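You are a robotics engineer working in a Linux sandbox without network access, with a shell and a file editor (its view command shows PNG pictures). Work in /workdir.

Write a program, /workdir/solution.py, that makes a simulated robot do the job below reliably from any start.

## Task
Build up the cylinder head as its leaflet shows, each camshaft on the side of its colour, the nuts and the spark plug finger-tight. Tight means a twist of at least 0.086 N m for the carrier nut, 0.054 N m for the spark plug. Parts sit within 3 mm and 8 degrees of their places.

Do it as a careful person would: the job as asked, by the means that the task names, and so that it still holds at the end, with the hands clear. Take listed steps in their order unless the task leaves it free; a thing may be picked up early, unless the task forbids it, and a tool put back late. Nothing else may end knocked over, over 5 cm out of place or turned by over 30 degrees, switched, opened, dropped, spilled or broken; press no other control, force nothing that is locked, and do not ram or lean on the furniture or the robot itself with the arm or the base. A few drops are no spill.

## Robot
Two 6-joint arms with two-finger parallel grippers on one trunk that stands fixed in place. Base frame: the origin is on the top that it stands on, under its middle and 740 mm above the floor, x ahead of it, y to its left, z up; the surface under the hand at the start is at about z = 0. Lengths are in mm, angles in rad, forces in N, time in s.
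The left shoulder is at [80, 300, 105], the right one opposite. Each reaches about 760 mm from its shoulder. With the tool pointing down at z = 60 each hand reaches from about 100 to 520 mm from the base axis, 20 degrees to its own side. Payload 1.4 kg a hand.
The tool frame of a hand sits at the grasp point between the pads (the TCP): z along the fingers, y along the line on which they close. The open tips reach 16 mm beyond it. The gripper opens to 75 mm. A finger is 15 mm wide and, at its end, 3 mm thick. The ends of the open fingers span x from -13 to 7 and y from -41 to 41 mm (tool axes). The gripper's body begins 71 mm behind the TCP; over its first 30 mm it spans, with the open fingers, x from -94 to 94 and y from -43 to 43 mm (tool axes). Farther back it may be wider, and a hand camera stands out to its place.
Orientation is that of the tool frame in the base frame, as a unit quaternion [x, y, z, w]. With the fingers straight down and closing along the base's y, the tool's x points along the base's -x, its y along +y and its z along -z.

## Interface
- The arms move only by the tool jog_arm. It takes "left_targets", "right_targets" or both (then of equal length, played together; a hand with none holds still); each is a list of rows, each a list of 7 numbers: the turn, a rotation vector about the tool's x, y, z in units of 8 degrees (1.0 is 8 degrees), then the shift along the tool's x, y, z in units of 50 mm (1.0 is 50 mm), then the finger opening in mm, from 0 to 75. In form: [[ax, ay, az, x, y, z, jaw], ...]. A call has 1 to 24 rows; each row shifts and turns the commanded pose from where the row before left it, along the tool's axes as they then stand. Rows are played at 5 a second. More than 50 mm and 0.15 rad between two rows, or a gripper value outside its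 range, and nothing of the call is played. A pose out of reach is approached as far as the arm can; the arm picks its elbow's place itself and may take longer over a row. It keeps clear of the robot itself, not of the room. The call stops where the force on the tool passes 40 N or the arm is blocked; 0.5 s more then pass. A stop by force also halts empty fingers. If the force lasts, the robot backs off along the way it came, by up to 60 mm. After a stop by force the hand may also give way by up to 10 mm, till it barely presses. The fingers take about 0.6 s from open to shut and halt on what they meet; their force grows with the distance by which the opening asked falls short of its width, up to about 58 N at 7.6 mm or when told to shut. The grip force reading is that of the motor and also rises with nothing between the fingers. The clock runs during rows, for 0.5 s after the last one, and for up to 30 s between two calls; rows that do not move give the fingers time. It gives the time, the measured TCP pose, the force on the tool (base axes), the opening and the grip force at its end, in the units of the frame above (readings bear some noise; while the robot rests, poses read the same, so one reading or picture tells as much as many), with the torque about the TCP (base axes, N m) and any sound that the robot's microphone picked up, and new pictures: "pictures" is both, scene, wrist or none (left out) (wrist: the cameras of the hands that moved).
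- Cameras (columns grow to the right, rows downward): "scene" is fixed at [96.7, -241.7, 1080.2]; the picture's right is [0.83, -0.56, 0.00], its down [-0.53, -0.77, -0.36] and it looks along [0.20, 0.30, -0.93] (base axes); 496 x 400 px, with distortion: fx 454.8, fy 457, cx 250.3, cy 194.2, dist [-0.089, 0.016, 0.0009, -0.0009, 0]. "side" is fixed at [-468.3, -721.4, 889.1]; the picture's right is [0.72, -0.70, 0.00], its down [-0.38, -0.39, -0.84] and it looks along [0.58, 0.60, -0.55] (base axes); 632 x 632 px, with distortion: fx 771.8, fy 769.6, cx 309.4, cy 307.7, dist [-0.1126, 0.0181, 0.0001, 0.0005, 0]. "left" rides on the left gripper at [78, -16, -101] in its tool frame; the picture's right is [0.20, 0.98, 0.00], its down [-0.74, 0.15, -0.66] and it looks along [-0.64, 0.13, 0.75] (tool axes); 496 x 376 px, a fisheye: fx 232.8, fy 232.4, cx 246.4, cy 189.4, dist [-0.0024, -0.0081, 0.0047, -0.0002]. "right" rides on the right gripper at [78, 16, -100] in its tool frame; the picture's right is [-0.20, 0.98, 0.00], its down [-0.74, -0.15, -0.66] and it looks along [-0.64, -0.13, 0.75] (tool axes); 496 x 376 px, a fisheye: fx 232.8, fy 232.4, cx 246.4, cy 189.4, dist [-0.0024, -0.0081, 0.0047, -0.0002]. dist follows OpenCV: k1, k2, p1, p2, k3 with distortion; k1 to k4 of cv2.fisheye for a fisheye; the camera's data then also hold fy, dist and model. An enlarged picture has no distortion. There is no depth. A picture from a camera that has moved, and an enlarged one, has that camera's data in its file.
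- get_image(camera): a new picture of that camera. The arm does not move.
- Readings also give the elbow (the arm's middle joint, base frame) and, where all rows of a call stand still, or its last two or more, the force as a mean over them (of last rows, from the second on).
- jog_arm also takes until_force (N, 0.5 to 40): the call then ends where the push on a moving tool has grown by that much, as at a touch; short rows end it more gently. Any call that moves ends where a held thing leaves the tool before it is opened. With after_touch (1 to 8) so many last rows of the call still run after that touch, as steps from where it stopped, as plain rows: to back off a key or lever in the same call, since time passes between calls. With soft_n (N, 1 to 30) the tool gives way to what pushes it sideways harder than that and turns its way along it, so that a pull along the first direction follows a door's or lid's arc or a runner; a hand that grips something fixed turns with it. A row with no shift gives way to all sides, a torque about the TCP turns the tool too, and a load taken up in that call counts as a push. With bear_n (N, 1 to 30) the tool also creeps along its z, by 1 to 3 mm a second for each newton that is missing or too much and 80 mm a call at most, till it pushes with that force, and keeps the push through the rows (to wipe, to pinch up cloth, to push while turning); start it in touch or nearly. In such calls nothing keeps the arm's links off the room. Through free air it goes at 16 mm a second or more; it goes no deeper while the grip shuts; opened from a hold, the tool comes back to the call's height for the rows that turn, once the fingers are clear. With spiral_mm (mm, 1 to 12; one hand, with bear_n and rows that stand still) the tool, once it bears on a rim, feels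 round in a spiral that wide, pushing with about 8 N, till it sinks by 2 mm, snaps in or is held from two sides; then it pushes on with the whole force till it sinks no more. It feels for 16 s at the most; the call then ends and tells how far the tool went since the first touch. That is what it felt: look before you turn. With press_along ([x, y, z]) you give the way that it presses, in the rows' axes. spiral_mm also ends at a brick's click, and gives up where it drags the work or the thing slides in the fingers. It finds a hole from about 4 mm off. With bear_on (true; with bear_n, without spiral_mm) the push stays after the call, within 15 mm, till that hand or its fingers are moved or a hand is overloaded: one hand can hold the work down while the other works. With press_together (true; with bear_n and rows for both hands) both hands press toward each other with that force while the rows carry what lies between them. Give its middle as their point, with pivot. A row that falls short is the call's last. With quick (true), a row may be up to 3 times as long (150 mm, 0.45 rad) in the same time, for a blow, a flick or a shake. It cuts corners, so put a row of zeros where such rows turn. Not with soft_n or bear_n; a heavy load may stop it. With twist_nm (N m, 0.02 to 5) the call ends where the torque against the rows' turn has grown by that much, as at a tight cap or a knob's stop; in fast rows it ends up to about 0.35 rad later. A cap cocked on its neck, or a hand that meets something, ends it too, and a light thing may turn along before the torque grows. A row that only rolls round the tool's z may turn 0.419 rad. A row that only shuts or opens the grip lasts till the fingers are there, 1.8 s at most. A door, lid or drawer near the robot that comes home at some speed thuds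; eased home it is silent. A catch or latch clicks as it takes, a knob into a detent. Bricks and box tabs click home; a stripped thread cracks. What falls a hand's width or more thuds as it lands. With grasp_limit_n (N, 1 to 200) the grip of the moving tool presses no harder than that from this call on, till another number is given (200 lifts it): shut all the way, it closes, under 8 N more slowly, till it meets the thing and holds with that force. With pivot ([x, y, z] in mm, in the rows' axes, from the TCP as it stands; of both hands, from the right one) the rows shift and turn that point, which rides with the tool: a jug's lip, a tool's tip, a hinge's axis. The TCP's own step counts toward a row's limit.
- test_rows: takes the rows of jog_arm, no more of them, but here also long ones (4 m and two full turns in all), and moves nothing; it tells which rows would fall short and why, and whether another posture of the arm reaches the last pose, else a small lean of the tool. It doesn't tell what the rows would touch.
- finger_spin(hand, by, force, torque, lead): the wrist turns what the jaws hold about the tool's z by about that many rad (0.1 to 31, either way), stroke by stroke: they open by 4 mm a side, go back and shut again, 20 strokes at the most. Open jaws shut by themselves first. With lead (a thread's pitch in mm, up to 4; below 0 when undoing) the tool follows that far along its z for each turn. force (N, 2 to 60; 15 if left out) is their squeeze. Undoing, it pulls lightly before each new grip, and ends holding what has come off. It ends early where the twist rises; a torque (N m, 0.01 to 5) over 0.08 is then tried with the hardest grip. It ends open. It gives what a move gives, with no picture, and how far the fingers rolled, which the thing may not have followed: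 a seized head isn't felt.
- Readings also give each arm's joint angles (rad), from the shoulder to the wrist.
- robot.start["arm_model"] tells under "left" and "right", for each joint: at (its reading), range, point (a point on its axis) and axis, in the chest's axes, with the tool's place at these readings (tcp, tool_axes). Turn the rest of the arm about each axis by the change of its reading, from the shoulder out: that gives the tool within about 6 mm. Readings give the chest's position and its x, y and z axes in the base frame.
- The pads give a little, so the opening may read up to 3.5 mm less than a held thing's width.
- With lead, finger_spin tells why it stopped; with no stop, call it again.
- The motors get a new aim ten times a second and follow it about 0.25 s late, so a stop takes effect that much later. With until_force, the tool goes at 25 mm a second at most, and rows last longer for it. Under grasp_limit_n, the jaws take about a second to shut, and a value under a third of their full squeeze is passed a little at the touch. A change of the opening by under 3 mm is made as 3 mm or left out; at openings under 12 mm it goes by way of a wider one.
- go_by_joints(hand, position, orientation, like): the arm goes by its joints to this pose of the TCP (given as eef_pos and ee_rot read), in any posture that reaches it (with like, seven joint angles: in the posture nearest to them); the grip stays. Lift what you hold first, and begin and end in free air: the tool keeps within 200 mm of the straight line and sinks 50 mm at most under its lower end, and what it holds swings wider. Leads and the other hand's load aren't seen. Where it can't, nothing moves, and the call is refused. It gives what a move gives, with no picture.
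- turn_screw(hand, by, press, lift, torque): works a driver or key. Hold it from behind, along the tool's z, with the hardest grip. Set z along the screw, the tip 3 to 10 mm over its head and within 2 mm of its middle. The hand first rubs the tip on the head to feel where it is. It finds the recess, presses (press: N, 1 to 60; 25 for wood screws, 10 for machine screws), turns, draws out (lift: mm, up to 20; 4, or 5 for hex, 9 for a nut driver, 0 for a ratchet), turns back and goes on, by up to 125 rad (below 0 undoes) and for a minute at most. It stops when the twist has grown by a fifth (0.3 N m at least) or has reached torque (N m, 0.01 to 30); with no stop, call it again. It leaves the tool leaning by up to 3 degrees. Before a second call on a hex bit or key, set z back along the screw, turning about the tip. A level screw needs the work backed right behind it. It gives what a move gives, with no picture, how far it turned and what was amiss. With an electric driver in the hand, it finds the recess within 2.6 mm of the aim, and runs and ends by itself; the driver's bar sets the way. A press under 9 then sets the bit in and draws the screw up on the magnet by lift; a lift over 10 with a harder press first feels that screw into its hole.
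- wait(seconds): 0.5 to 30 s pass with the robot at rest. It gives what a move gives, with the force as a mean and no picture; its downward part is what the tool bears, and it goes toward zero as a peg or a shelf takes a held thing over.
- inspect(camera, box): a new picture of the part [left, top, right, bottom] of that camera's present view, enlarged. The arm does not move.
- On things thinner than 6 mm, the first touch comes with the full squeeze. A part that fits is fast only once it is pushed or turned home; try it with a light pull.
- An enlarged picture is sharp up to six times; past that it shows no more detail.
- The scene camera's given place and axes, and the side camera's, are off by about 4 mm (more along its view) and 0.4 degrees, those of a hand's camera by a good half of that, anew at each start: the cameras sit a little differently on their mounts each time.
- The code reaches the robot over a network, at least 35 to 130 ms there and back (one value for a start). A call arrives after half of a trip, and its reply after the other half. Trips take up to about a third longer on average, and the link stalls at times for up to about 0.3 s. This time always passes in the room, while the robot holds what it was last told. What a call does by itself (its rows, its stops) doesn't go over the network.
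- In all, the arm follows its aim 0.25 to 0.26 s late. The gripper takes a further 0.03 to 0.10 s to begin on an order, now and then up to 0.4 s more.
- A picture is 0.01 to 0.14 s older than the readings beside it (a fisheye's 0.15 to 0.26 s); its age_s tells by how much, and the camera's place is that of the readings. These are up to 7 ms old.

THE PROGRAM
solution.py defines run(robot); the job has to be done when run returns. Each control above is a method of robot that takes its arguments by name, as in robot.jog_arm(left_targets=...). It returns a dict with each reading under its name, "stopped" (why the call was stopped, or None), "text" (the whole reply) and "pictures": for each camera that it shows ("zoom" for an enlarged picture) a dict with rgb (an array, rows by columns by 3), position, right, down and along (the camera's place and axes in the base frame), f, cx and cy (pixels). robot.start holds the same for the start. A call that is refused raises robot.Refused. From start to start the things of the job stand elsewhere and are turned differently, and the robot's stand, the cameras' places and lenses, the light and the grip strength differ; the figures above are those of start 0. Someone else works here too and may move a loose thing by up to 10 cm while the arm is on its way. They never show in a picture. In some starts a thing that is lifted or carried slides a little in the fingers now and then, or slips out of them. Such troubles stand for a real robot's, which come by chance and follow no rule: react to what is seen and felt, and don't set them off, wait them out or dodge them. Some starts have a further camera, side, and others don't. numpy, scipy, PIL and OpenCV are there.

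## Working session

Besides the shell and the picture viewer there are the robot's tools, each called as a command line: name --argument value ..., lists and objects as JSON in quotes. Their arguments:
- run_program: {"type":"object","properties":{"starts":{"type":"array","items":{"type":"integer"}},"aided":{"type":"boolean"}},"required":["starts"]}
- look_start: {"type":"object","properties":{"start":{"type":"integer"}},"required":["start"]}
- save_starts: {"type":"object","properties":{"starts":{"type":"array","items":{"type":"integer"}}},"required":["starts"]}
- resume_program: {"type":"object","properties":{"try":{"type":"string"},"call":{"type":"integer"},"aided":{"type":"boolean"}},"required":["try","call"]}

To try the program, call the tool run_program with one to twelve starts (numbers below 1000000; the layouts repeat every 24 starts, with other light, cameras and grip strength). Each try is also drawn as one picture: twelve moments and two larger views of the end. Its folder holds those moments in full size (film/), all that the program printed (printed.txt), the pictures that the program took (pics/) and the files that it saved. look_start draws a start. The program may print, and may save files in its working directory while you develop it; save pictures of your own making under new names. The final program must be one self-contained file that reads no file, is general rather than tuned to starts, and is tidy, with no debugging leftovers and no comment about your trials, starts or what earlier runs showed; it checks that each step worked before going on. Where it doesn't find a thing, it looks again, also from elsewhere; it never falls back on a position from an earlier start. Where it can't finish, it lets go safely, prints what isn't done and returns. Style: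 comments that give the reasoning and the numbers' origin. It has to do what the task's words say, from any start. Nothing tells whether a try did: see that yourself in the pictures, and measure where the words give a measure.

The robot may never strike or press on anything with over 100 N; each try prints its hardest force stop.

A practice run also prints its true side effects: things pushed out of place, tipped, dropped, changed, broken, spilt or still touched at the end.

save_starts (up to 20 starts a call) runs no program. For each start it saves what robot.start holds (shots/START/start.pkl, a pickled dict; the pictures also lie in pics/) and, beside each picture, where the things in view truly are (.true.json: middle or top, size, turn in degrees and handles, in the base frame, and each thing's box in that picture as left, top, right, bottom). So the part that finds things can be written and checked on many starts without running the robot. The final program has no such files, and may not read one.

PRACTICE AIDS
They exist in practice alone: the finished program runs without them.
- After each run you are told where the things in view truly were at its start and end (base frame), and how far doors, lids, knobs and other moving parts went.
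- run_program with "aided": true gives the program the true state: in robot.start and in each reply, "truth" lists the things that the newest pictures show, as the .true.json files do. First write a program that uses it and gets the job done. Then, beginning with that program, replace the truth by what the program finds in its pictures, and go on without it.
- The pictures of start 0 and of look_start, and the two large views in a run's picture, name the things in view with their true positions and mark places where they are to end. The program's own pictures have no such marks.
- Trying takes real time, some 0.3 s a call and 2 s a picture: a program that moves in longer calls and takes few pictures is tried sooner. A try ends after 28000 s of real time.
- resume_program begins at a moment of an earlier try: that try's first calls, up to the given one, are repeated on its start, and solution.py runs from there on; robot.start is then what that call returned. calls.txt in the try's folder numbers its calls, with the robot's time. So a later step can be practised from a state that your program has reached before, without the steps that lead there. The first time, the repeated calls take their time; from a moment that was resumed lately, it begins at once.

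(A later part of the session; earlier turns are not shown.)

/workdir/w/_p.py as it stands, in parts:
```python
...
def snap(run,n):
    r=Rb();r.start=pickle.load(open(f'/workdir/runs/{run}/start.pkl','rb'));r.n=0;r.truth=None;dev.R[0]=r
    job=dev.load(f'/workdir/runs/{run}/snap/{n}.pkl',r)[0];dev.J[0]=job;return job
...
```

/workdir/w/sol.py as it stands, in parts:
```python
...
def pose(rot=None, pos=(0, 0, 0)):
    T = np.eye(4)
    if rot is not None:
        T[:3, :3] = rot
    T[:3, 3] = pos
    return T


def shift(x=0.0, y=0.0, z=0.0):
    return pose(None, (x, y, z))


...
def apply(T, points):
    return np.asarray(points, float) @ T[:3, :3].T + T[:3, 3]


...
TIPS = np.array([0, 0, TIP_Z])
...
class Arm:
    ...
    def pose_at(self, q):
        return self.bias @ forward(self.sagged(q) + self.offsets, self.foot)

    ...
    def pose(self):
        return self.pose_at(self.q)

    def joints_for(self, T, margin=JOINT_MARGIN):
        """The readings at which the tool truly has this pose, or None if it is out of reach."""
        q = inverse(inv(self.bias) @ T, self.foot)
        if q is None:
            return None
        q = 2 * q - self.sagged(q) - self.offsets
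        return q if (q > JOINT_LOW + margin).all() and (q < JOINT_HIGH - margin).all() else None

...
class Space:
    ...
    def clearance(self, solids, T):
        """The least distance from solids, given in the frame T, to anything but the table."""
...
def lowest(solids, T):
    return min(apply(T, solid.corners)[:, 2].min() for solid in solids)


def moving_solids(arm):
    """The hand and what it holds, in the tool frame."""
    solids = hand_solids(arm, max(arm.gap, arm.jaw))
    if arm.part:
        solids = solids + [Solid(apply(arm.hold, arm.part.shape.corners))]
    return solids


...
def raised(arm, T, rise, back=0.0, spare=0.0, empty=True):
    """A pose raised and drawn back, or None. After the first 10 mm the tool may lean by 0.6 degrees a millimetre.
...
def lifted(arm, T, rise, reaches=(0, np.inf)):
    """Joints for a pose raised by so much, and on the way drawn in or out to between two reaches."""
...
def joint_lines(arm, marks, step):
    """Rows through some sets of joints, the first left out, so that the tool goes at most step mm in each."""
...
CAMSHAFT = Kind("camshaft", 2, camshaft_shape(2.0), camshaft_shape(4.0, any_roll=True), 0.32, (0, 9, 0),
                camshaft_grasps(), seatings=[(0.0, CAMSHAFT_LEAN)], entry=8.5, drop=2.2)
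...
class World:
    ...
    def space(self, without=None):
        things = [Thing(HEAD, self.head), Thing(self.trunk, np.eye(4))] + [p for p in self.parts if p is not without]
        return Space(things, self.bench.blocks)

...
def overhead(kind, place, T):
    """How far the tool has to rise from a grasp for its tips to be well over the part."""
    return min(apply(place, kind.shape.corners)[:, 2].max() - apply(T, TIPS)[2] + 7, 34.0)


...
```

```bash
cd /workdir; cat src/60_survey.py
```

```text
# ---------------------------------------------------------------------------
# Finding things.
# ---------------------------------------------------------------------------
HEAD = head_shape()
# The head is bolted to its bench, so the bench's fittings are given in the head's frame: its
# top, the mat of the gearbox kit beside it, and the foot of that kit's leaflet.
BENCH_LOW, BENCH_HIGH = np.array([-400, -460]), np.array([330, 315])
MAT = (-158, -900), (128, -313)
OTHER_LEAFLET = shift(201, -640), 265


def leaflet_shape(half_width):
    """An A3 card that leans back by 30 degrees on its prop. Origin under the middle of its lower edge."""
    s = Shape(8.0)
    s.line(*[(x, y, z) for x, y, z in ((0, -210, 2), (0, 210, 2), (148.5, 210, 259), (148.5, -210, 259), (0, -210, 2))])
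    s.solids.append(Solid([(x, y, z) for y in (-half_width, half_width) for x, z in ((0, 0), (156, 270), (165, 0))]))
    return s


class Bench:
    """The free part of the bench top, and what stands round it."""

    def __init__(self, head, leaflet):
        self.head = head
        # A leaflet that was not made out is taken to fill all the room that there is for it.
        self.leaflets = [(leaflet, 216) if leaflet is not None else (head @ shift(195, 22), 280),
                         (head @ OTHER_LEAFLET[0], OTHER_LEAFLET[1])]
        mat = Shape(10.0)
        for inset, top in ((0, 13), (14, 36), (100, 55)):     # the mat's rim, and the parts laid out on it
            mat.box((*np.add(MAT[0], inset), 0), (*np.subtract(MAT[1], inset), top))
        mat.box((-60, -640, 0), (60, -480, 200))  # the gearbox shaft that stands on it
        self.fittings = [(mat, head)] + [(leaflet_shape(half), T) for T, half in self.leaflets]
        self.blocks = [Solid(apply(T, solid.corners)) for shape, T in self.fittings for solid in shape.solids]

    def free(self, points, margin=0.0):
        """Whether points are over the free bench top or the head's plate, at least margin inside."""
        xy = apply(inv(self.head), points)[..., :2]
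        free = np.minimum(xy - BENCH_LOW, BENCH_HIGH - xy).min(axis=-1) > margin
        taken = [(self.head, *MAT), (self.head, (-68, -60), (68, 60))]
        for T, low, high in taken + [(T, (4, -half + 10), (165, half - 10)) for T, half in self.leaflets]:
            xy = apply(inv(T), points)[..., :2]
            free &= np.maximum(low - xy, xy - high).max(axis=-1) > margin
        return free


class FixedCamera:
    def __init__(self, robot, name):
        self.robot, self.name = robot, name
        self.camera = camera_pose(robot.start["pictures"][name])

    def look(self, point, radius):
        picture = enlarge(self.robot, self.name, self.camera, point, radius)
        return picture and View(picture, self.camera)


def grid(xs, ys, z=0.0):
    return np.stack([*np.meshgrid(xs, ys, indexing="ij"), np.full((len(xs), len(ys)), z)], axis=-1)


def blueness(rgb):
    """From -1 for pure red to 1 for pure blue; the 30 quiets the grain in the dark."""
    rgb = np.asarray(rgb, float)
    return (rgb[..., 2] - rgb[..., 0]) / (rgb[..., 2] + rgb[..., 0] + 30)


def redness(rgb):
    """Red against green, for the wood has nearly as little blue in it as red paint has."""
    rgb = np.asarray(rgb, float)
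    return (rgb[..., 0] - rgb[..., 1]) / (rgb[..., 0] + rgb[..., 1] + 30)


def yellowness(rgb):
    rgb = np.asarray(rgb, float)
    return (rgb[..., 1] - rgb[..., 2]) / (rgb[..., 1] + rgb[..., 2] + 30)


# Where a part is coloured, and for each colour its measure and the least that this has to be.
PAINT = {CAMSHAFT: ([(x, y, z) for y, radius in ((-3, 5), (3, 5), (73, 19)) for x, z in polygon(radius, 12)],
                    (("blue", blueness, 0.12), ("red", redness, 0.22))),
         DOWEL: ([(x, y, z) for z in (6, 12, 18) for x, y in polygon(2.5, 6)], (("brass", yellowness, 0.2),))}


def colour_of(view, kind, T):
    """The colour that a part has in a view, if it is one that its kind comes in."""
    marks, colours = PAINT[kind]
    marks = apply(T, marks)
    marks = marks[view.inside(view.project(marks))]
    for colour, measure, least in colours:
        if len(marks): log("  paint", kind.name, T[:3, 3].round(), colour, np.percentile(view.colours(marks, measure), 60))  # DEV
        if len(marks) and (view.colours(marks, measure) > least).mean() > 0.4:
            return colour
    return None


def blue_places(eye):
    """Where within the arms' reach a camera sees something like the head's blue base plate."""
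    picture = eye.robot.get_image(camera=eye.name)["pictures"][eye.name]
    points = grid(np.arange(100, 701, 5), np.arange(-750, 751, 5), PLATE_TOP)
    pixels = raw_pixels(picture, apply(inv(eye.camera), points)).astype(np.float32)
    blue = np.clip(blueness(cv2.remap(picture["rgb"], pixels, None, cv2.INTER_LINEAR)) - 0.15, 0, 0.15)
    # Only the plate's border shows: between squares of about 195 and 115 mm.
    score = cv2.boxFilter(blue, -1, (39, 39), normalize=False) - cv2.boxFilter(blue, -1, (23, 23), normalize=False)
    middle = np.array(score.shape) // 2
    return [points[tuple(middle + offset[::-1])]
            for value, offset in peaks(cv2.GaussianBlur(score, (0, 0), 3).astype(np.float32), 3, 20) if value > 1]


def label_balance(view, head):
    """Above 0 where the label on the head's +x side is the bluer one."""
    return sum(a * view.colours(apply(head, grid(a * np.arange(61, 70, 2), np.arange(-22, 23, 4), DECK_TOP)),
                                blueness).mean() for a in SIGNS)


def spot_head(eye):
    """The head's pose as one camera sees it, or None."""
    for place in blue_places(eye):
        view = eye.look(place + (0, 0, 50), 190)
        if view is None:
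            continue
        guesses = [shift(*place[:2]) @ rot_z(a * DEG) for a in range(-88, 92, 4)]
        support, head = search(view, HEAD, guesses, 70,
                               lambda T: doubt(T, [15, 15, 0.1, 0.002, 0.002, 0.06]), HEAD_MIDDLE)[0]
        log("head", eye.name, support, head[:2, 3], heading(head) / DEG, label_balance(view, head))  # DEV
        if support > 0.45:
            return head if label_balance(view, head) > 0 else head @ rot_z(np.pi)
    return None


def spot_leaflet(eye, head):
    """The pose of the head's leaflet, which stands somewhere behind it, or None."""
    view = eye.look(apply(head, (275, 30, 130)), 330)
    if view is None:
        return None
    guesses = [head @ shift(205, y) @ rot_z(a * DEG) for y in (0, 80) for a in range(-6, 7, 3)]
    _, T = search(view, leaflet_shape(200), guesses, 70,
                  lambda T: doubt(T, [15, 15, 0.1, 0.002, 0.002, 0.05]), (70, 0, 130))[0]
    show(view, [(leaflet_shape(200), T)], "leaflet")  # DEV
    log("leaflet", view.support(leaflet_shape(200), T, 2.0), (inv(head) @ T)[:3, 3], heading(T) / DEG)  # DEV
    return T if view.support(leaflet_shape(200), T, 2.0)[0] > 0.5 else None


def tiles(eye, points, radius):
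    """Middles of as few enlarged pictures of this radius as show all of some points that are in view."""
    lens = eye.robot.start["pictures"][eye.name]
    points = points[in_sight(eye.robot, eye.name, eye.camera, points, 4)]
    local = apply(inv(eye.camera), points)
    pixels = raw_pixels(lens, local)
    # The pictures overlap, so that a thing on a border is whole in one of them.
    spans = 0.85 * radius * lens["f"] / norm(local)
    covers = np.abs(pixels[:, None] - pixels).max(axis=2, initial=0) < spans[:, None]
    left, middles = np.ones(len(points), bool), []
    while left.any():
        # Points that few pictures can show count for more, or they would be left for pictures of their own.
        best = np.argmax(covers[:, left] @ (1.0 / covers[:, left].sum(axis=0)) ** 2)
        middles.append(points[best])
        left &= ~covers[best]
    return middles


def lying_doubt(T, kind, sideways, height, tilt, turn):
    """Covariance of a part that lies somewhere, turning about its middle."""
    return doubt(T, [sideways, sideways, height, tilt, tilt, turn], shift(*apply(T, kind.middle)))


def likely_poses(view, kind, rests):
    """Poses at which a part, lying in one of some ways, fits a masked view best, the best first."""
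    found = []
    # Within about 5 degrees of a line of sight a thing looks the same, so a template is slid no farther.
    cells = np.ceil(view.size / view.f / (0.3 if kind.long else 0.18)).astype(int)
    span = view.size / cells
    for cell in itertools.product(*map(range, cells)):
        pixel = (np.array(cell) + 0.5) * span
        (x0, y0), (x1, y1) = (pixel - span / 2).astype(int), (pixel + span / 2).astype(int)
        if view.mask[y0:y1, x0:x1].mean() < 0.03:
            continue
        scale = view.scale(view.on_plane(pixel, rests[0][0][2, 3]))
        spread = int(np.clip(round(scale * (3.0 if kind.long else 0.8)), 1, 3))
        guesses = []
        for T, period in rests:
            headings = np.linspace(0, period, 1 + int(period * kind.radius * scale / (3 * spread)), endpoint=False)
            place = shift(*view.on_plane(pixel, apply(T, kind.middle)[2])[:2])
            guesses += [place @ rot_z(a) @ T for a in headings]
        scores = np.array([view.slide(kind.outline, T, int(span.max() / 2) + 2, spread) for T in guesses])
        for value, offset in peaks(scores.max(axis=0), 4, int(6 * scale) + 1):
            x, y = offset + scores.shape[1] // 2
            T = guesses[np.argmax(scores[:, y, x])]
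            middle = apply(T, kind.middle)
            if value > 0.15:
                found.append((value, shift(*(view.on_plane(pixel + offset, middle[2]) - middle)) @ T))
    return [T for _, T in sorted(found, key=lambda f: -f[0])]


def sweep(view, kind, guesses, bench, fallen):
    """The parts of a kind that a view shows at or near some poses. A fallen one may lean on something."""
    eye, parts, tried = view.camera[:3, 3], [], []
    for T in guesses:
        middle = apply(T, kind.middle)
        nearer, on_table = (eye - middle) * PLATE_TOP / (eye - middle)[2], middle[2] < DECK_TOP
        if (on_table and not kind.long and kind is not PLUG
                and np.abs(apply(inv(bench.head), middle + nearer)[:2]).max() < PLATE_HALF):
            T, middle = shift(*nearer) @ T, middle + nearer         # it stands on the head's plate
        if len(tried) > 2 * kind.count + 3:
            break
        # What is made of the edges of a larger thing lies behind or inside that thing.
        if (any(norm(middle - other) < 6 for other in tried)
                or on_table and not (bench.free(middle) and (kind.long or view.unhidden(middle[None])[0]))):
            continue
        tried.append(middle)
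        loose = (6.0, 0.08) if kind is CAMSHAFT or fallen else (0.1, 0.002)
        T = fit(view, kind.outline, T, lying_doubt(T, kind, 4, *loose, 0.15),
                (5, 4, 3, 2, 1.5, 1) if kind.long else (1.5, 1, 0.7))
        support, count = view.support(kind.outline, T, 0.6)
        share = count / len(kind.outline.edges(apply(inv(T), eye))[0])
        if support > kind.least and share > 0.55:
            parts.append(Part(kind, T, support * share, colour_of(view, kind, T) if kind in PAINT else None, fallen))
    return [part for part in parts if part.colour or kind not in PAINT]
```

```bash
cd /workdir; grep -v "faint\|spare\|faces\|loose\|best\|   z \|head 0\|rolled" runs/050_start84/log.txt | sed -n "/INJECT (.camshaft., 7/,\$p" | cut -c1-150 | head -150
```

```text
440 INJECT ('camshaft', 7) [480.86 572.41 62.65]
440 STOPPED the held thing left the tool (injected)
440 TEXT heard: thud
440 TROUBLE the left arm was stopped: the held thing left the tool (injected)
443     TRUEC [345.0, 244.0, 9.0] -80.00 0
443     TRUEC [211.0, 435.0, 9.0] -178.00 0
449  look left [464. 537. 11.] 52.62
453  look left [364. 616. 11.] 10.07
457  look left [501. 457. 11.] 7.00
461  look left [204. 396. 11.] 3.46
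465  look left [144. 96. 11.] 3.45
470  look left [464. 616. 11.] 3.45
470  found camshaft blue [483. 555. 19.] 0.31
471    part 0.50 [-0.69 -7.69 13.3 ] [-6.03 11.23 2. ] | T [116. 170. 31.] off [-2.6 -1.9 -0.8] tilt 14/11
471  fetch camshaft [483. 547. 32.] left grasp 167 5.98 14.90
474    part 0.64 [-0.95 0.32 0.07] [-1.04 2.03 -0.35] | T [116. 170. 31.] off [-1.7 -2.2 -0.9] tilt 14/13
476    part 0.65 [-1.22 1.38 0.66] [-0.04 0.33 0.22] | T [116. 170. 31.] off [-0.5 -3.6 -1.6] tilt 14/13
477 TROUBLE the left arm cannot reach along a line
478  fetch camshaft [481. 549. 33.] left grasp 149 4.34 22.76
481    part 0.58 [1.44 -1.73 0.38] [0.28 -0.7 -0.25] | T [116. 170. 31.] off [-1.9 -1.8 -1.9] tilt 14/13
484    part 0.62 [1.23 0.93 1.7 ] [0.36 -0.52 0.09] | T [116. 170. 31.] off [-3.1 -2.8 -3.6] tilt 14/12
489    grasp [1.39 0.37 0.36] gap 33.60 50.00
490 TROUBLE the fingers did not close on the camshaft as planned
491  fetch camshaft [483. 548. 35.] left grasp 154 3.77 26.62
494    part 0.65 [-0.87 -1.36 -2.16] [-0.82 -1.16 1.81] | T [117. 170. 31.] off [-1.3 -1.4 -1.5] tilt 11/11
497    part 0.69 [-0.72 0.25 0. ] [-0.21 0.1 0.06] | T [117. 170. 31.] off [-0.5 -1.7 -1.5] tilt 11/11
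500    grasp [-0.09 -1.38 -0.28] gap 27.40 50.10
501    load [0. -16.42 -14.81 6.43 0. 0. ]
502    held 0.39 0.16 27.40 [-2.28 -0.37 -0.93 15.77 5.28 -2.82] | T [114. 170. 43.] off [-2.1 -2.8 -3.5] tilt 16/6
502  deliver seat 3.58 0.00 -2.55
506    held 0.40 0.17 27.40 [0.68 -0.33 -0.45 -0.58 6.28 -0.02] | T [37. 4. 123.] off [-1. -1.2 -2.4] tilt 17/8
518    aim [-0.02 -0.04 0.57] [-1.53 -0.14 -0.15]
519     dip 4.00 [1. -0.36 4.33] | T [38. 7. 100.] off [-0.7 -1.3 -2.6] tilt 13/2
523    unload [-3.05 -16.43 -11.06 7.36 -20.74 -5.35] [-0.32 -2.27 2.91 -0.27 1.95 -5.07]
524     TRUE blue [403.0, 388.0, 98.0] 11
525    risen [-1.09 0.95 39.57]
527    part 0.62 [-1.9 0.15 -2.84] [-0.26 14.46 0.58] | T [38. 8. 98.] off [0.2 -1.1 0.4] tilt 11/11
527   confirm camshaft [-0.12 0.12 -0.52] 10.91
527  fetch camshaft [402. 385. 98.] left grasp 145 4.63 20.26
532    part 0.54 [0.2 -1.19 0.03] [-0.63 0.12 -0.05] | T [38. 8. 98.] off [-0. 0.1 0.4] tilt 11/11
534    part 0.54 [-0.03 -1.49 0.12] [-0.05 0.31 -0.15] | T [38. 8. 98.] off [0. 1.6 0.3] tilt 11/11
538    grasp [0.08 -1.12 -0.51] gap 27.40 50.10
539    load [0. 0. 0. 0. 0. 0.]
540    held 0.54 0.31 27.40 [1.39 -0.12 -0.32 0.46 0.07 -0.34] | T [36. 7. 112.] off [-0.6 1.3 0.4] tilt 9/9
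540  deliver [482. 598. 34.] 2.63 0.00 24.02
544    part 0.86 [2.43 -0.82 2.44] [0.05 -0.12 -0.34] 
545    held 0.54 0.11 27.30 [1.36 0.03 4.49 -3.95 -1.04 1.17] | T [110. 213. 40.] off [-2. 0.2 -0.5] tilt 17/17
556    unload [0.57 -24.1 -13.44 -5.87 19.95 -4.47] [0.25 8.1 0.81 2.55 0.61 -2.16]
558    risen [-9.94 -1.17 33.62]
558  fetch camshaft [484. 588. 34.] left grasp 157 2.79 5.89
561    part 0.42 [1.19 2.56 0.06] [-0.56 -0.63 -0.67] | T [117. 212. 34.] off [-3.9 -2.9 0.1] tilt 22/24
564    part 0.60 [-0.69 -3.44 2.65] [0.45 -1.4 0.17] | T [117. 212. 34.] off [-3.2 0.5 -2.6] tilt 22/22
569    grasp [0.1 -0.33 -0.31] gap 27.40 50.10
570    load [0. -4.45 -19.22 -27. 0. 0. ]
571    held 0.56 0.36 27.40 [-0.49 -0.04 0.14 -0.99 0.1 0.01] | T [106. 206. 46.] off [-2.7 0.9 -2. ] tilt 18/18
571  deliver seat 3.00 0.00 -2.55
576    held 0.56 0.15 27.30 [0.84 0.1 4.55 -3.79 0.57 1.15] | T [42. 9. 120.] off [-0.1 -0.4 0.3] tilt 6/6
588    aim [-0.74 -0.79 0.49] [-0.12 0.21 0.03]
593    aim [0.03 0.14 0.34] [0.1 0.17 -0.02]
594     dip 4.00 [-0.07 -0.31 1.92] | T [38. 8. 100.] off [0.4 -0.4 0.2] tilt 1/1
597    unload [-1.4 -12.87 -17.27 -8.63 -1.56 -2.1 ] [-0.44 -3.15 2.56 9.37 -1.14 -1.2 ]
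599    risen [-1.2 0.3 35.73]
601    part 0.58 [-2.51 -0.68 -0.47] [-0.26 -7.65 0.01] | T [37. 8. 98.] off [-0.4 -0.9 0.3] tilt 11/11
601   confirm camshaft [-0.59 -0.1 -0.34] 11.30
601  fetch camshaft [401. 385. 98.] left grasp 169 4.21 19.91
605    part 0.54 [0.07 -0.21 -0.05] [-0.17 0.35 0.15] | T [37. 8. 98.] off [-0.5 -0.7 0.4] tilt 11/11
608    part 0.55 [0.34 -0.18 0.18] [0.07 -0.13 -0.33] | T [37. 8. 98.] off [-0.8 -0.5 0.2] tilt 11/11
610    grasp [-0.66 0.02 -0.46] gap 27.40 49.90
611    load [0. 0. 0. 0. 0. 0.]
612    held 0.55 0.45 27.40 [0.42 0.15 -0.17 0.33 -0.03 -0.12] | T [36. 8. 108.] off [-0.4 0.1 -0. ] tilt 13/12
612  deliver [484. 597. 34.] 2.74 0.00 12.14
616    part 0.85 [-0.6 1.54 2.32] [-0.03 -0.11 0.19] 
617    held 0.53 0.30 27.40 [0.17 -0.05 0.03 -0.13 -2.55 -0.03] | T [112. 212. 39.] off [-1.5 -1.4 -0.5] tilt 9/9
629    unload [-0.98 -25.2 -18.3 -15.48 23.26 -5.61] [-0.59 -2.67 7.27 6.71 3.12 0.4 ]
631    risen [-15.49 -0.37 26.54]
631  fetch camshaft [483. 590. 34.] left grasp 157 2.67 5.77
634    part 0.47 [0.67 -1.28 -0.44] [-0.9 -3.62 -0.14] | T [117. 212. 34.] off [-2.8 -0.8 0.5] tilt 9/9
636    part 0.59 [-0.46 -1.01 1.9 ] [0.49 0.22 0.06] | T [117. 212. 34.] off [-2.3 0.2 -1.4] tilt 9/9
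638    grasp [-0.35 -0.27 0.69] gap 27.40 50.10
639    load [0. -16.53 -18.53 -9.76 0. 0. ]
640    held 0.59 0.39 27.40 [-0.04 0.06 -0.72 0.04 0.18 0.41] | T [111. 207. 47.] off [-2.1 0.3 -1.7] tilt 7/7
640  deliver seat 3.55 0.00 -2.55
645    held 0.53 0.53 27.40 [0. 0.11 -0.1 -0.24 -0.12 -0.09] | T [38. 9. 130.] off [0. -0.3 -0.2] tilt 2/3
651    aim [0.28 0.3 0.32] [0.21 0.05 -0.17]
652     dip 4.00 [0.18 -0.68 4.35] | T [38. 8. 103.] off [0.1 -0. 0.7] tilt 2/2
656    unload [-2.02 -26.14 -13.28 -9.79 0.76 -2.24] [-0.33 3.37 3.98 -3.97 0.58 -0.45]
657     TRUE blue [403.0, 388.0, 98.0] 7
658    risen [-0.34 0.16 37.04]
660    part 0.54 [-0.8 -0.22 -0.66] [-0.12 -3.53 -0.02] | T [38. 8. 98.] off [0.4 -0.7 0.4] tilt 7/7
660   confirm camshaft [-0.41 -0.27 -0.37] 6.74
660  fetch camshaft [401. 384. 98.] left grasp 167 7.23 16.15
665    part 0.69 [0.03 0.97 0.36] [0.35 -0.54 -0.19] | T [38. 8. 98.] off [0.4 -1.7 0. ] tilt 7/7
667    part 0.74 [0.01 -0.04 0.77] [-0.05 0.3 0.21] | T [38. 8. 98.] off [0.4 -1.7 -0.8] tilt 7/7
670    grasp [-0.29 0.72 0.57] gap 27.40 49.90
671    load [0. 0. 0. 0. 0. 0.]
672    held 0.37 0.15 27.40 [1.73 -0.09 0.91 0.4 5.83 0.19] | T [36. 8. 107.] off [-1. -0.5 0.6] tilt 10/11
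672  deliver seat 4.03 0.00 -2.55
674    held 0.67 0.37 27.40 [-1.13 -0.13 -2.02 0.3 1.22 -0.26] | T [36. 8. 107.] off [-0.5 -0.9 -0.4] tilt 10/12
686    aim [-0.47 -0.37 -0.76] [0.86 1.02 0.09]
697    aim [-0.36 -0.35 -0.64] [0.89 0.76 0.33]
708    aim [0.18 -0.76 1.96] [0.9 0.28 0.02]
719    aim [0.27 -1.45 -0.99] [1.11 0.81 -0.16]
720     dip 4.00 [-0.06 1. 6.26] | T [38. 9. 103.] off [0.4 -0.7 -1.1] tilt 6/3
723    unload [-2.14 -6.58 -10.03 9.04 -6.19 -1.73] [1.29 -3.95 6.02 5.43 3.71 1.04]
724     TRUE blue [404.0, 388.0, 98.0] 11
725    risen [-1.21 -0.08 38.29]
727    part 0.64 [0.38 1.46 -1.5 ] [-0.37 13.8 0.11] | T [39. 8. 98.] off [0.4 -1.6 0.4] tilt 11/11
727   confirm camshaft [0.57 0.62 -0.46] 10.76
727  fetch camshaft [402. 385. 98.] left grasp 145 4.08 19.73
732    part 0.54 [0.13 -1.48 -0.19] [-0.47 0.91 0.06] | T [39. 8. 98.] off [0.3 -0.1 0.6] tilt 11/12
734    part 0.52 [-0.74 -0.26 0.14] [-0.17 -0.24 -0.13] | T [39. 8. 98.] off [1. 0.1 0.5] tilt 11/11
736    grasp [-0.12 -0.08 -0.45] gap 27.40 49.80
737    load [0. 0. 0. 0. 0. 0.]
738    held 0.53 0.52 27.40 [0.3 0.08 -0.23 -0.22 0.18 -0.17] | T [36. 7. 108.] off [0.1 -0.3 0.1] tilt 10/10
738  deliver [483. 599. 34.] 2.64 0.00 24.25
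742    part 0.88 [0.96 -1.66 2.47] [0.04 -0.11 -0.2 ] 
743    held 0.59 0.38 27.40 [0.17 -0.23 -0.31 -0.29 -1.2 0.16] | T [109. 211. 42.] off [-2.9 0.8 -0.7] tilt 21/21
756    unload [1.02 -30.07 -15.14 -14.14 13.25 -3.68] [-0.75 11.79 -1.13 7.56 0.27 -1.49]
758    risen [-8.56 0. 31.81]
758  fetch camshaft [484. 588. 34.] left grasp 157 2.80 5.90
761    part 0.57 [-0.09 1.37 3.05] [-0.17 0.13 -0.28] | T [117. 213. 34.] off [-2.9 -0.6 -3.1] tilt 24/24
764    part 0.58 [-0.07 -0.38 -0.62] [0.05 -0.36 0.11] | T [117. 213. 34.] off [-2.8 -0.2 -2.4] tilt 24/24
770    grasp [-0.68 0.63 0.42] gap 27.40 50.00
771    load [0. -14.31 -20.66 -26.19 0. 0. ]
772    held 0.54 0.29 27.40 [-0.5 -0. -0.19 -0.7 0.04 0.23] | T [107. 205. 44.] off [-2. -0.6 -2.4] tilt 21/21
772  deliver seat 3.15 0.00 -2.55
777    held 0.55 0.53 27.40 [-0.07 0.15 0.11 0.02 -0.18 -0.05] | T [44. 10. 132.] off [-0.3 -0.8 0.2] tilt 4/4
786    aim [0.24 -0.8 0.48] [-0.22 -0.49 -0.29]
788    aim [0.06 -0.27 0.56] [-0.03 -0.34 -0.18]
789     dip 4.00 [-0.23 -0.24 4.63] | T [38. 8. 103.] off [0.5 -0.5 0.4] tilt 1/1
792    unload [-1.15 -15.02 -15.02 0.49 0.04 0.4 ] [-1.19 0.8 4.3 0.45 -0.71 1.84]
794    risen [-0.65 0.08 38.59]
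796    part 0.54 [-1.75 0.08 -0.64] [-0.17 -7.45 -0. ] | T [37. 8. 98.] off [-0.3 -0.6 0.4] tilt 11/11
796   confirm camshaft [-0.7 -0.38 -0.4 ] 10.93
796  fetch camshaft [401. 384. 98.] left grasp 169 4.40 20.09
800    part 0.53 [-0.04 -0.01 -0.05] [-0.09 0.03 0.09] | T [37. 8. 98.] off [-0.3 -0.6 0.4] tilt 11/11
802    part 0.56 [-0. -0.93 0.11] [-0.06 -0.03 -0.33] | T [37. 8. 98.] off [-0.3 0.3 0.3] tilt 11/11
806    grasp [0.18 -0.34 -0.16] gap 27.40 49.80
807    load [0. 0. 0. 0. 0. 0.]
808    held 0.58 0.35 27.40 [0.66 0.09 -0.44 0.2 -0.15 -0.82] | T [37. 8. 113.] off [0.5 -0. -0.4] tilt 14/13
808  deliver [484. 597. 34.] 2.77 0.00 12.36
812    part 0.88 [-0.64 1.21 1.86] [0.01 -0.05 -0.14] 
813    held 0.55 0.36 27.40 [0.13 -0.06 -0.2 0.2 -1.59 0.2 ] | T [108. 211. 41.] off [-1.7 -0.4 -0.5] tilt 9/9
824    unload [-0.56 -23.69 -7.57 -17.29 20.85 -5.94] [-0.24 -3.1 -1.07 6.78 1.85 1.38]
826    risen [-14.84 0.06 31.58]
826  fetch camshaft [483. 589. 34.] left grasp 157 2.68 5.77
829    part 0.54 [-0.48 -1.25 2.37] [0.25 -3.87 -0.15] | T [117. 212. 34.] off [-1.8 -0.1 -2.4] tilt 8/9
831    part 0.60 [0.14 0.68 -0.44] [-0.47 -0.97 0.23] | T [117. 212. 34.] off [-2. -0.8 -2. ] tilt 8/8
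839    grasp [-0.37 0.26 0.61] gap 27.40 50.00
840    load [0. -24.44 -2.92 -11.19 0. 0. ]
```

```bash
cd /workdir/w; ./P <<'EOF'
job=snap('050_start79','stuck709');arm,goal,space=job.stuck
print('q',arm.q.round(2).tolist(),'goal',goal.round(2).tolist(),arm.pose[:3,3],arm.pose_at(goal)[:3,3], 'z',arm.pose[:3,2].round(2).tolist(),arm.pose_at(goal)[:3,2].round(2).tolist(),arm.gap,arm.jaw)
solids=moving_solids(arm)
def room(q):
    T=arm.pose_at(q);return min(space.clearance(solids,T),lowest(solids,T))
def climb(q,height,reaches):
    T=arm.pose_at(q);rise=max(height-lowest(solids,T),0)
    return [q]+[lifted(arm,T,z,reaches) for z in np.linspace(0,rise,math.ceil(rise/45)+1)[1:]]
print('first,last',room(arm.q),room(goal))
for reaches in ((230,np.inf),(0,np.inf),(230,380)):
  for height in (45,110):
    up,down=climb(arm.q,height,reaches),climb(goal,height,reaches)[::-1]
    if any(q is None for q in up+down): print(reaches,height,'none',[q is None for q in up],[q is None for q in down]);continue
    print(reaches,height,[[round(float(room(q)),1) for q in joint_lines(arm,m,8)] for m in (up,down)])
print([round(float(room(arm.joints_for(arm.pose@shift(z=-z)))),1) for z in range(0,40,4)])
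print([(z,raised(arm,arm.pose,z) is not None) for z in range(0,40,4)])
cam=[p for p in job.world.parts if p.kind is CAMSHAFT and not p.seated][0]
print(overhead(CAMSHAFT,cam.pose,arm.pose),apply(arm.pose,TIPS),arm.pose[:3,:3].round(2).tolist())
EOF
grep -n "709\|708" ../runs/050_start79/calls.txt | head
```

```text
q [-0.23, -0.12, 3.0, -0.9, -0.01, 1.52] goal [0.05, 0.33, 1.54, 1.33, 0.02, -1.5] [386.4 269.3  42.5] [400.1 265.4 101.1] z [0.9, -0.17, -0.41] [-0.07, -0.0, -1.0] 42.6 39.1
first,last 3.8405921616922285 20.0
(230, inf) 45 [[-1.6, -2.0, -2.1, -1.2, -1.0], []]
(230, inf) 110 [[-1.5, -1.9, -1.5, -0.9, -0.2, 3.8, 9.0, 12.7, 20.0, 20.0, 20.0, 20.0, 20.0, 20.0, 20.0], [20.0, 20.0, 20.0, 20.0]]
(0, inf) 45 [[-1.6, -2.0, -2.1, -1.2, -1.0], []]
(0, inf) 110 [[-1.5, -1.9, -1.5, -0.9, -0.2, 3.8, 9.0, 12.7, 20.0, 20.0, 20.0, 20.0, 20.0, 20.0, 20.0], [20.0, 20.0, 20.0, 20.0]]
(230, 380) 45 [[-1.6, -2.0, -2.1, -1.2, -1.0], []]
(230, 380) 110 [[-1.5, -1.9, -1.5, -0.9, -0.2, 3.8, 9.0, 12.7, 20.0, 20.0, 20.0, 20.0, 20.0, 20.0, 20.0], [20.0, 20.0, 20.0, 20.0]]
392:392 709.8 s jog_arm
393:393 709.9 s inspect
708:708 1293.9 s jog_arm
709:709 1295.3 s jog_armTraceback (most recent call last):
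  File "/workdir/w/_p.py", line 26, in <module>
    print([round(float(room(arm.joints_for(arm.pose@shift(z=-z)))),1) for z in range(0,40,4)])
                       ~~~~^^^^^^^^^^^^^^^^^^^^^^^^^^^^^^^^^^^^^^
  File "/workdir/w/_p.py", line 16, in room
    T=arm.pose_at(q);return min(space.clearance(solids,T),lowest(solids,T))
  File "/workdir/w/sol.py", line 818, in pose_at
    return self.bias @ forward(self.sagged(q) + self.offsets, self.foot)
                               ~~~~~~~~~~~^^^
  File "/workdir/w/sol.py", line 815, in sagged
    return q + np.array([0, SHOULDER_FLEX * math.sin(q[1]), 0, 0, 0, 0])
                                                     ~^^^
TypeError: 'NoneType' object is not subscriptable
```

```bash
cd /workdir; ls; wc -l src/*.py w/final.py; cat build.sh; cat w/E; cat w/P
```

```text
build.sh
pics
runs
shots
solution.py
src
src_042
start0
w
    23 src/00_head.py
    73 src/10_geometry.py
   158 src/20_shape.py
   204 src/25_models.py
   240 src/30_view.py
   334 src/40_arm.py
   136 src/45_space.py
    55 src/50_calibrate.py
   148 src/55_kinds.py
   218 src/60_survey.py
   135 src/65_world.py
   264 src/70_plan.py
   122 src/75_closeup.py
   629 src/80_job.py
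  2695 w/final.py
  5434 total
#!/bin/bash
cd /workdir; cat src/*.py > w/sol.py; grep -v '# DEV$' w/sol.py > w/final.py
#!/bin/bash
# run an edit script from stdin, then rebuild
cd /workdir/w; { echo "from ed import *"; cat; } > /tmp/e.py; PYTHONPATH=. python /tmp/e.py && ../build.sh && python -c "import dev"
#!/bin/bash
# run a python snippet from stdin with sol's names, and snap(run,n) to load a job offline
cd /workdir/w; { cat <<'X'
import dev,sys,pickle,os,time,glob,sol
from sol import *
class Rb:
    class Refused(Exception): pass
    def test_rows(s,**k): return {'text':'every row'}
def snap(run,n):
    r=Rb();r.start=pickle.load(open(f'/workdir/runs/{run}/start.pkl','rb'));r.n=0;r.truth=None;dev.R[0]=r
    job=dev.load(f'/workdir/runs/{run}/snap/{n}.pkl',r)[0];dev.J[0]=job;return job
sol.stuck=lambda *a:None
sol.log=lambda *a:None
sol.show=lambda *a:None
X
cat; } > /workdir/w/_p.py; python _p.py "$@"
```

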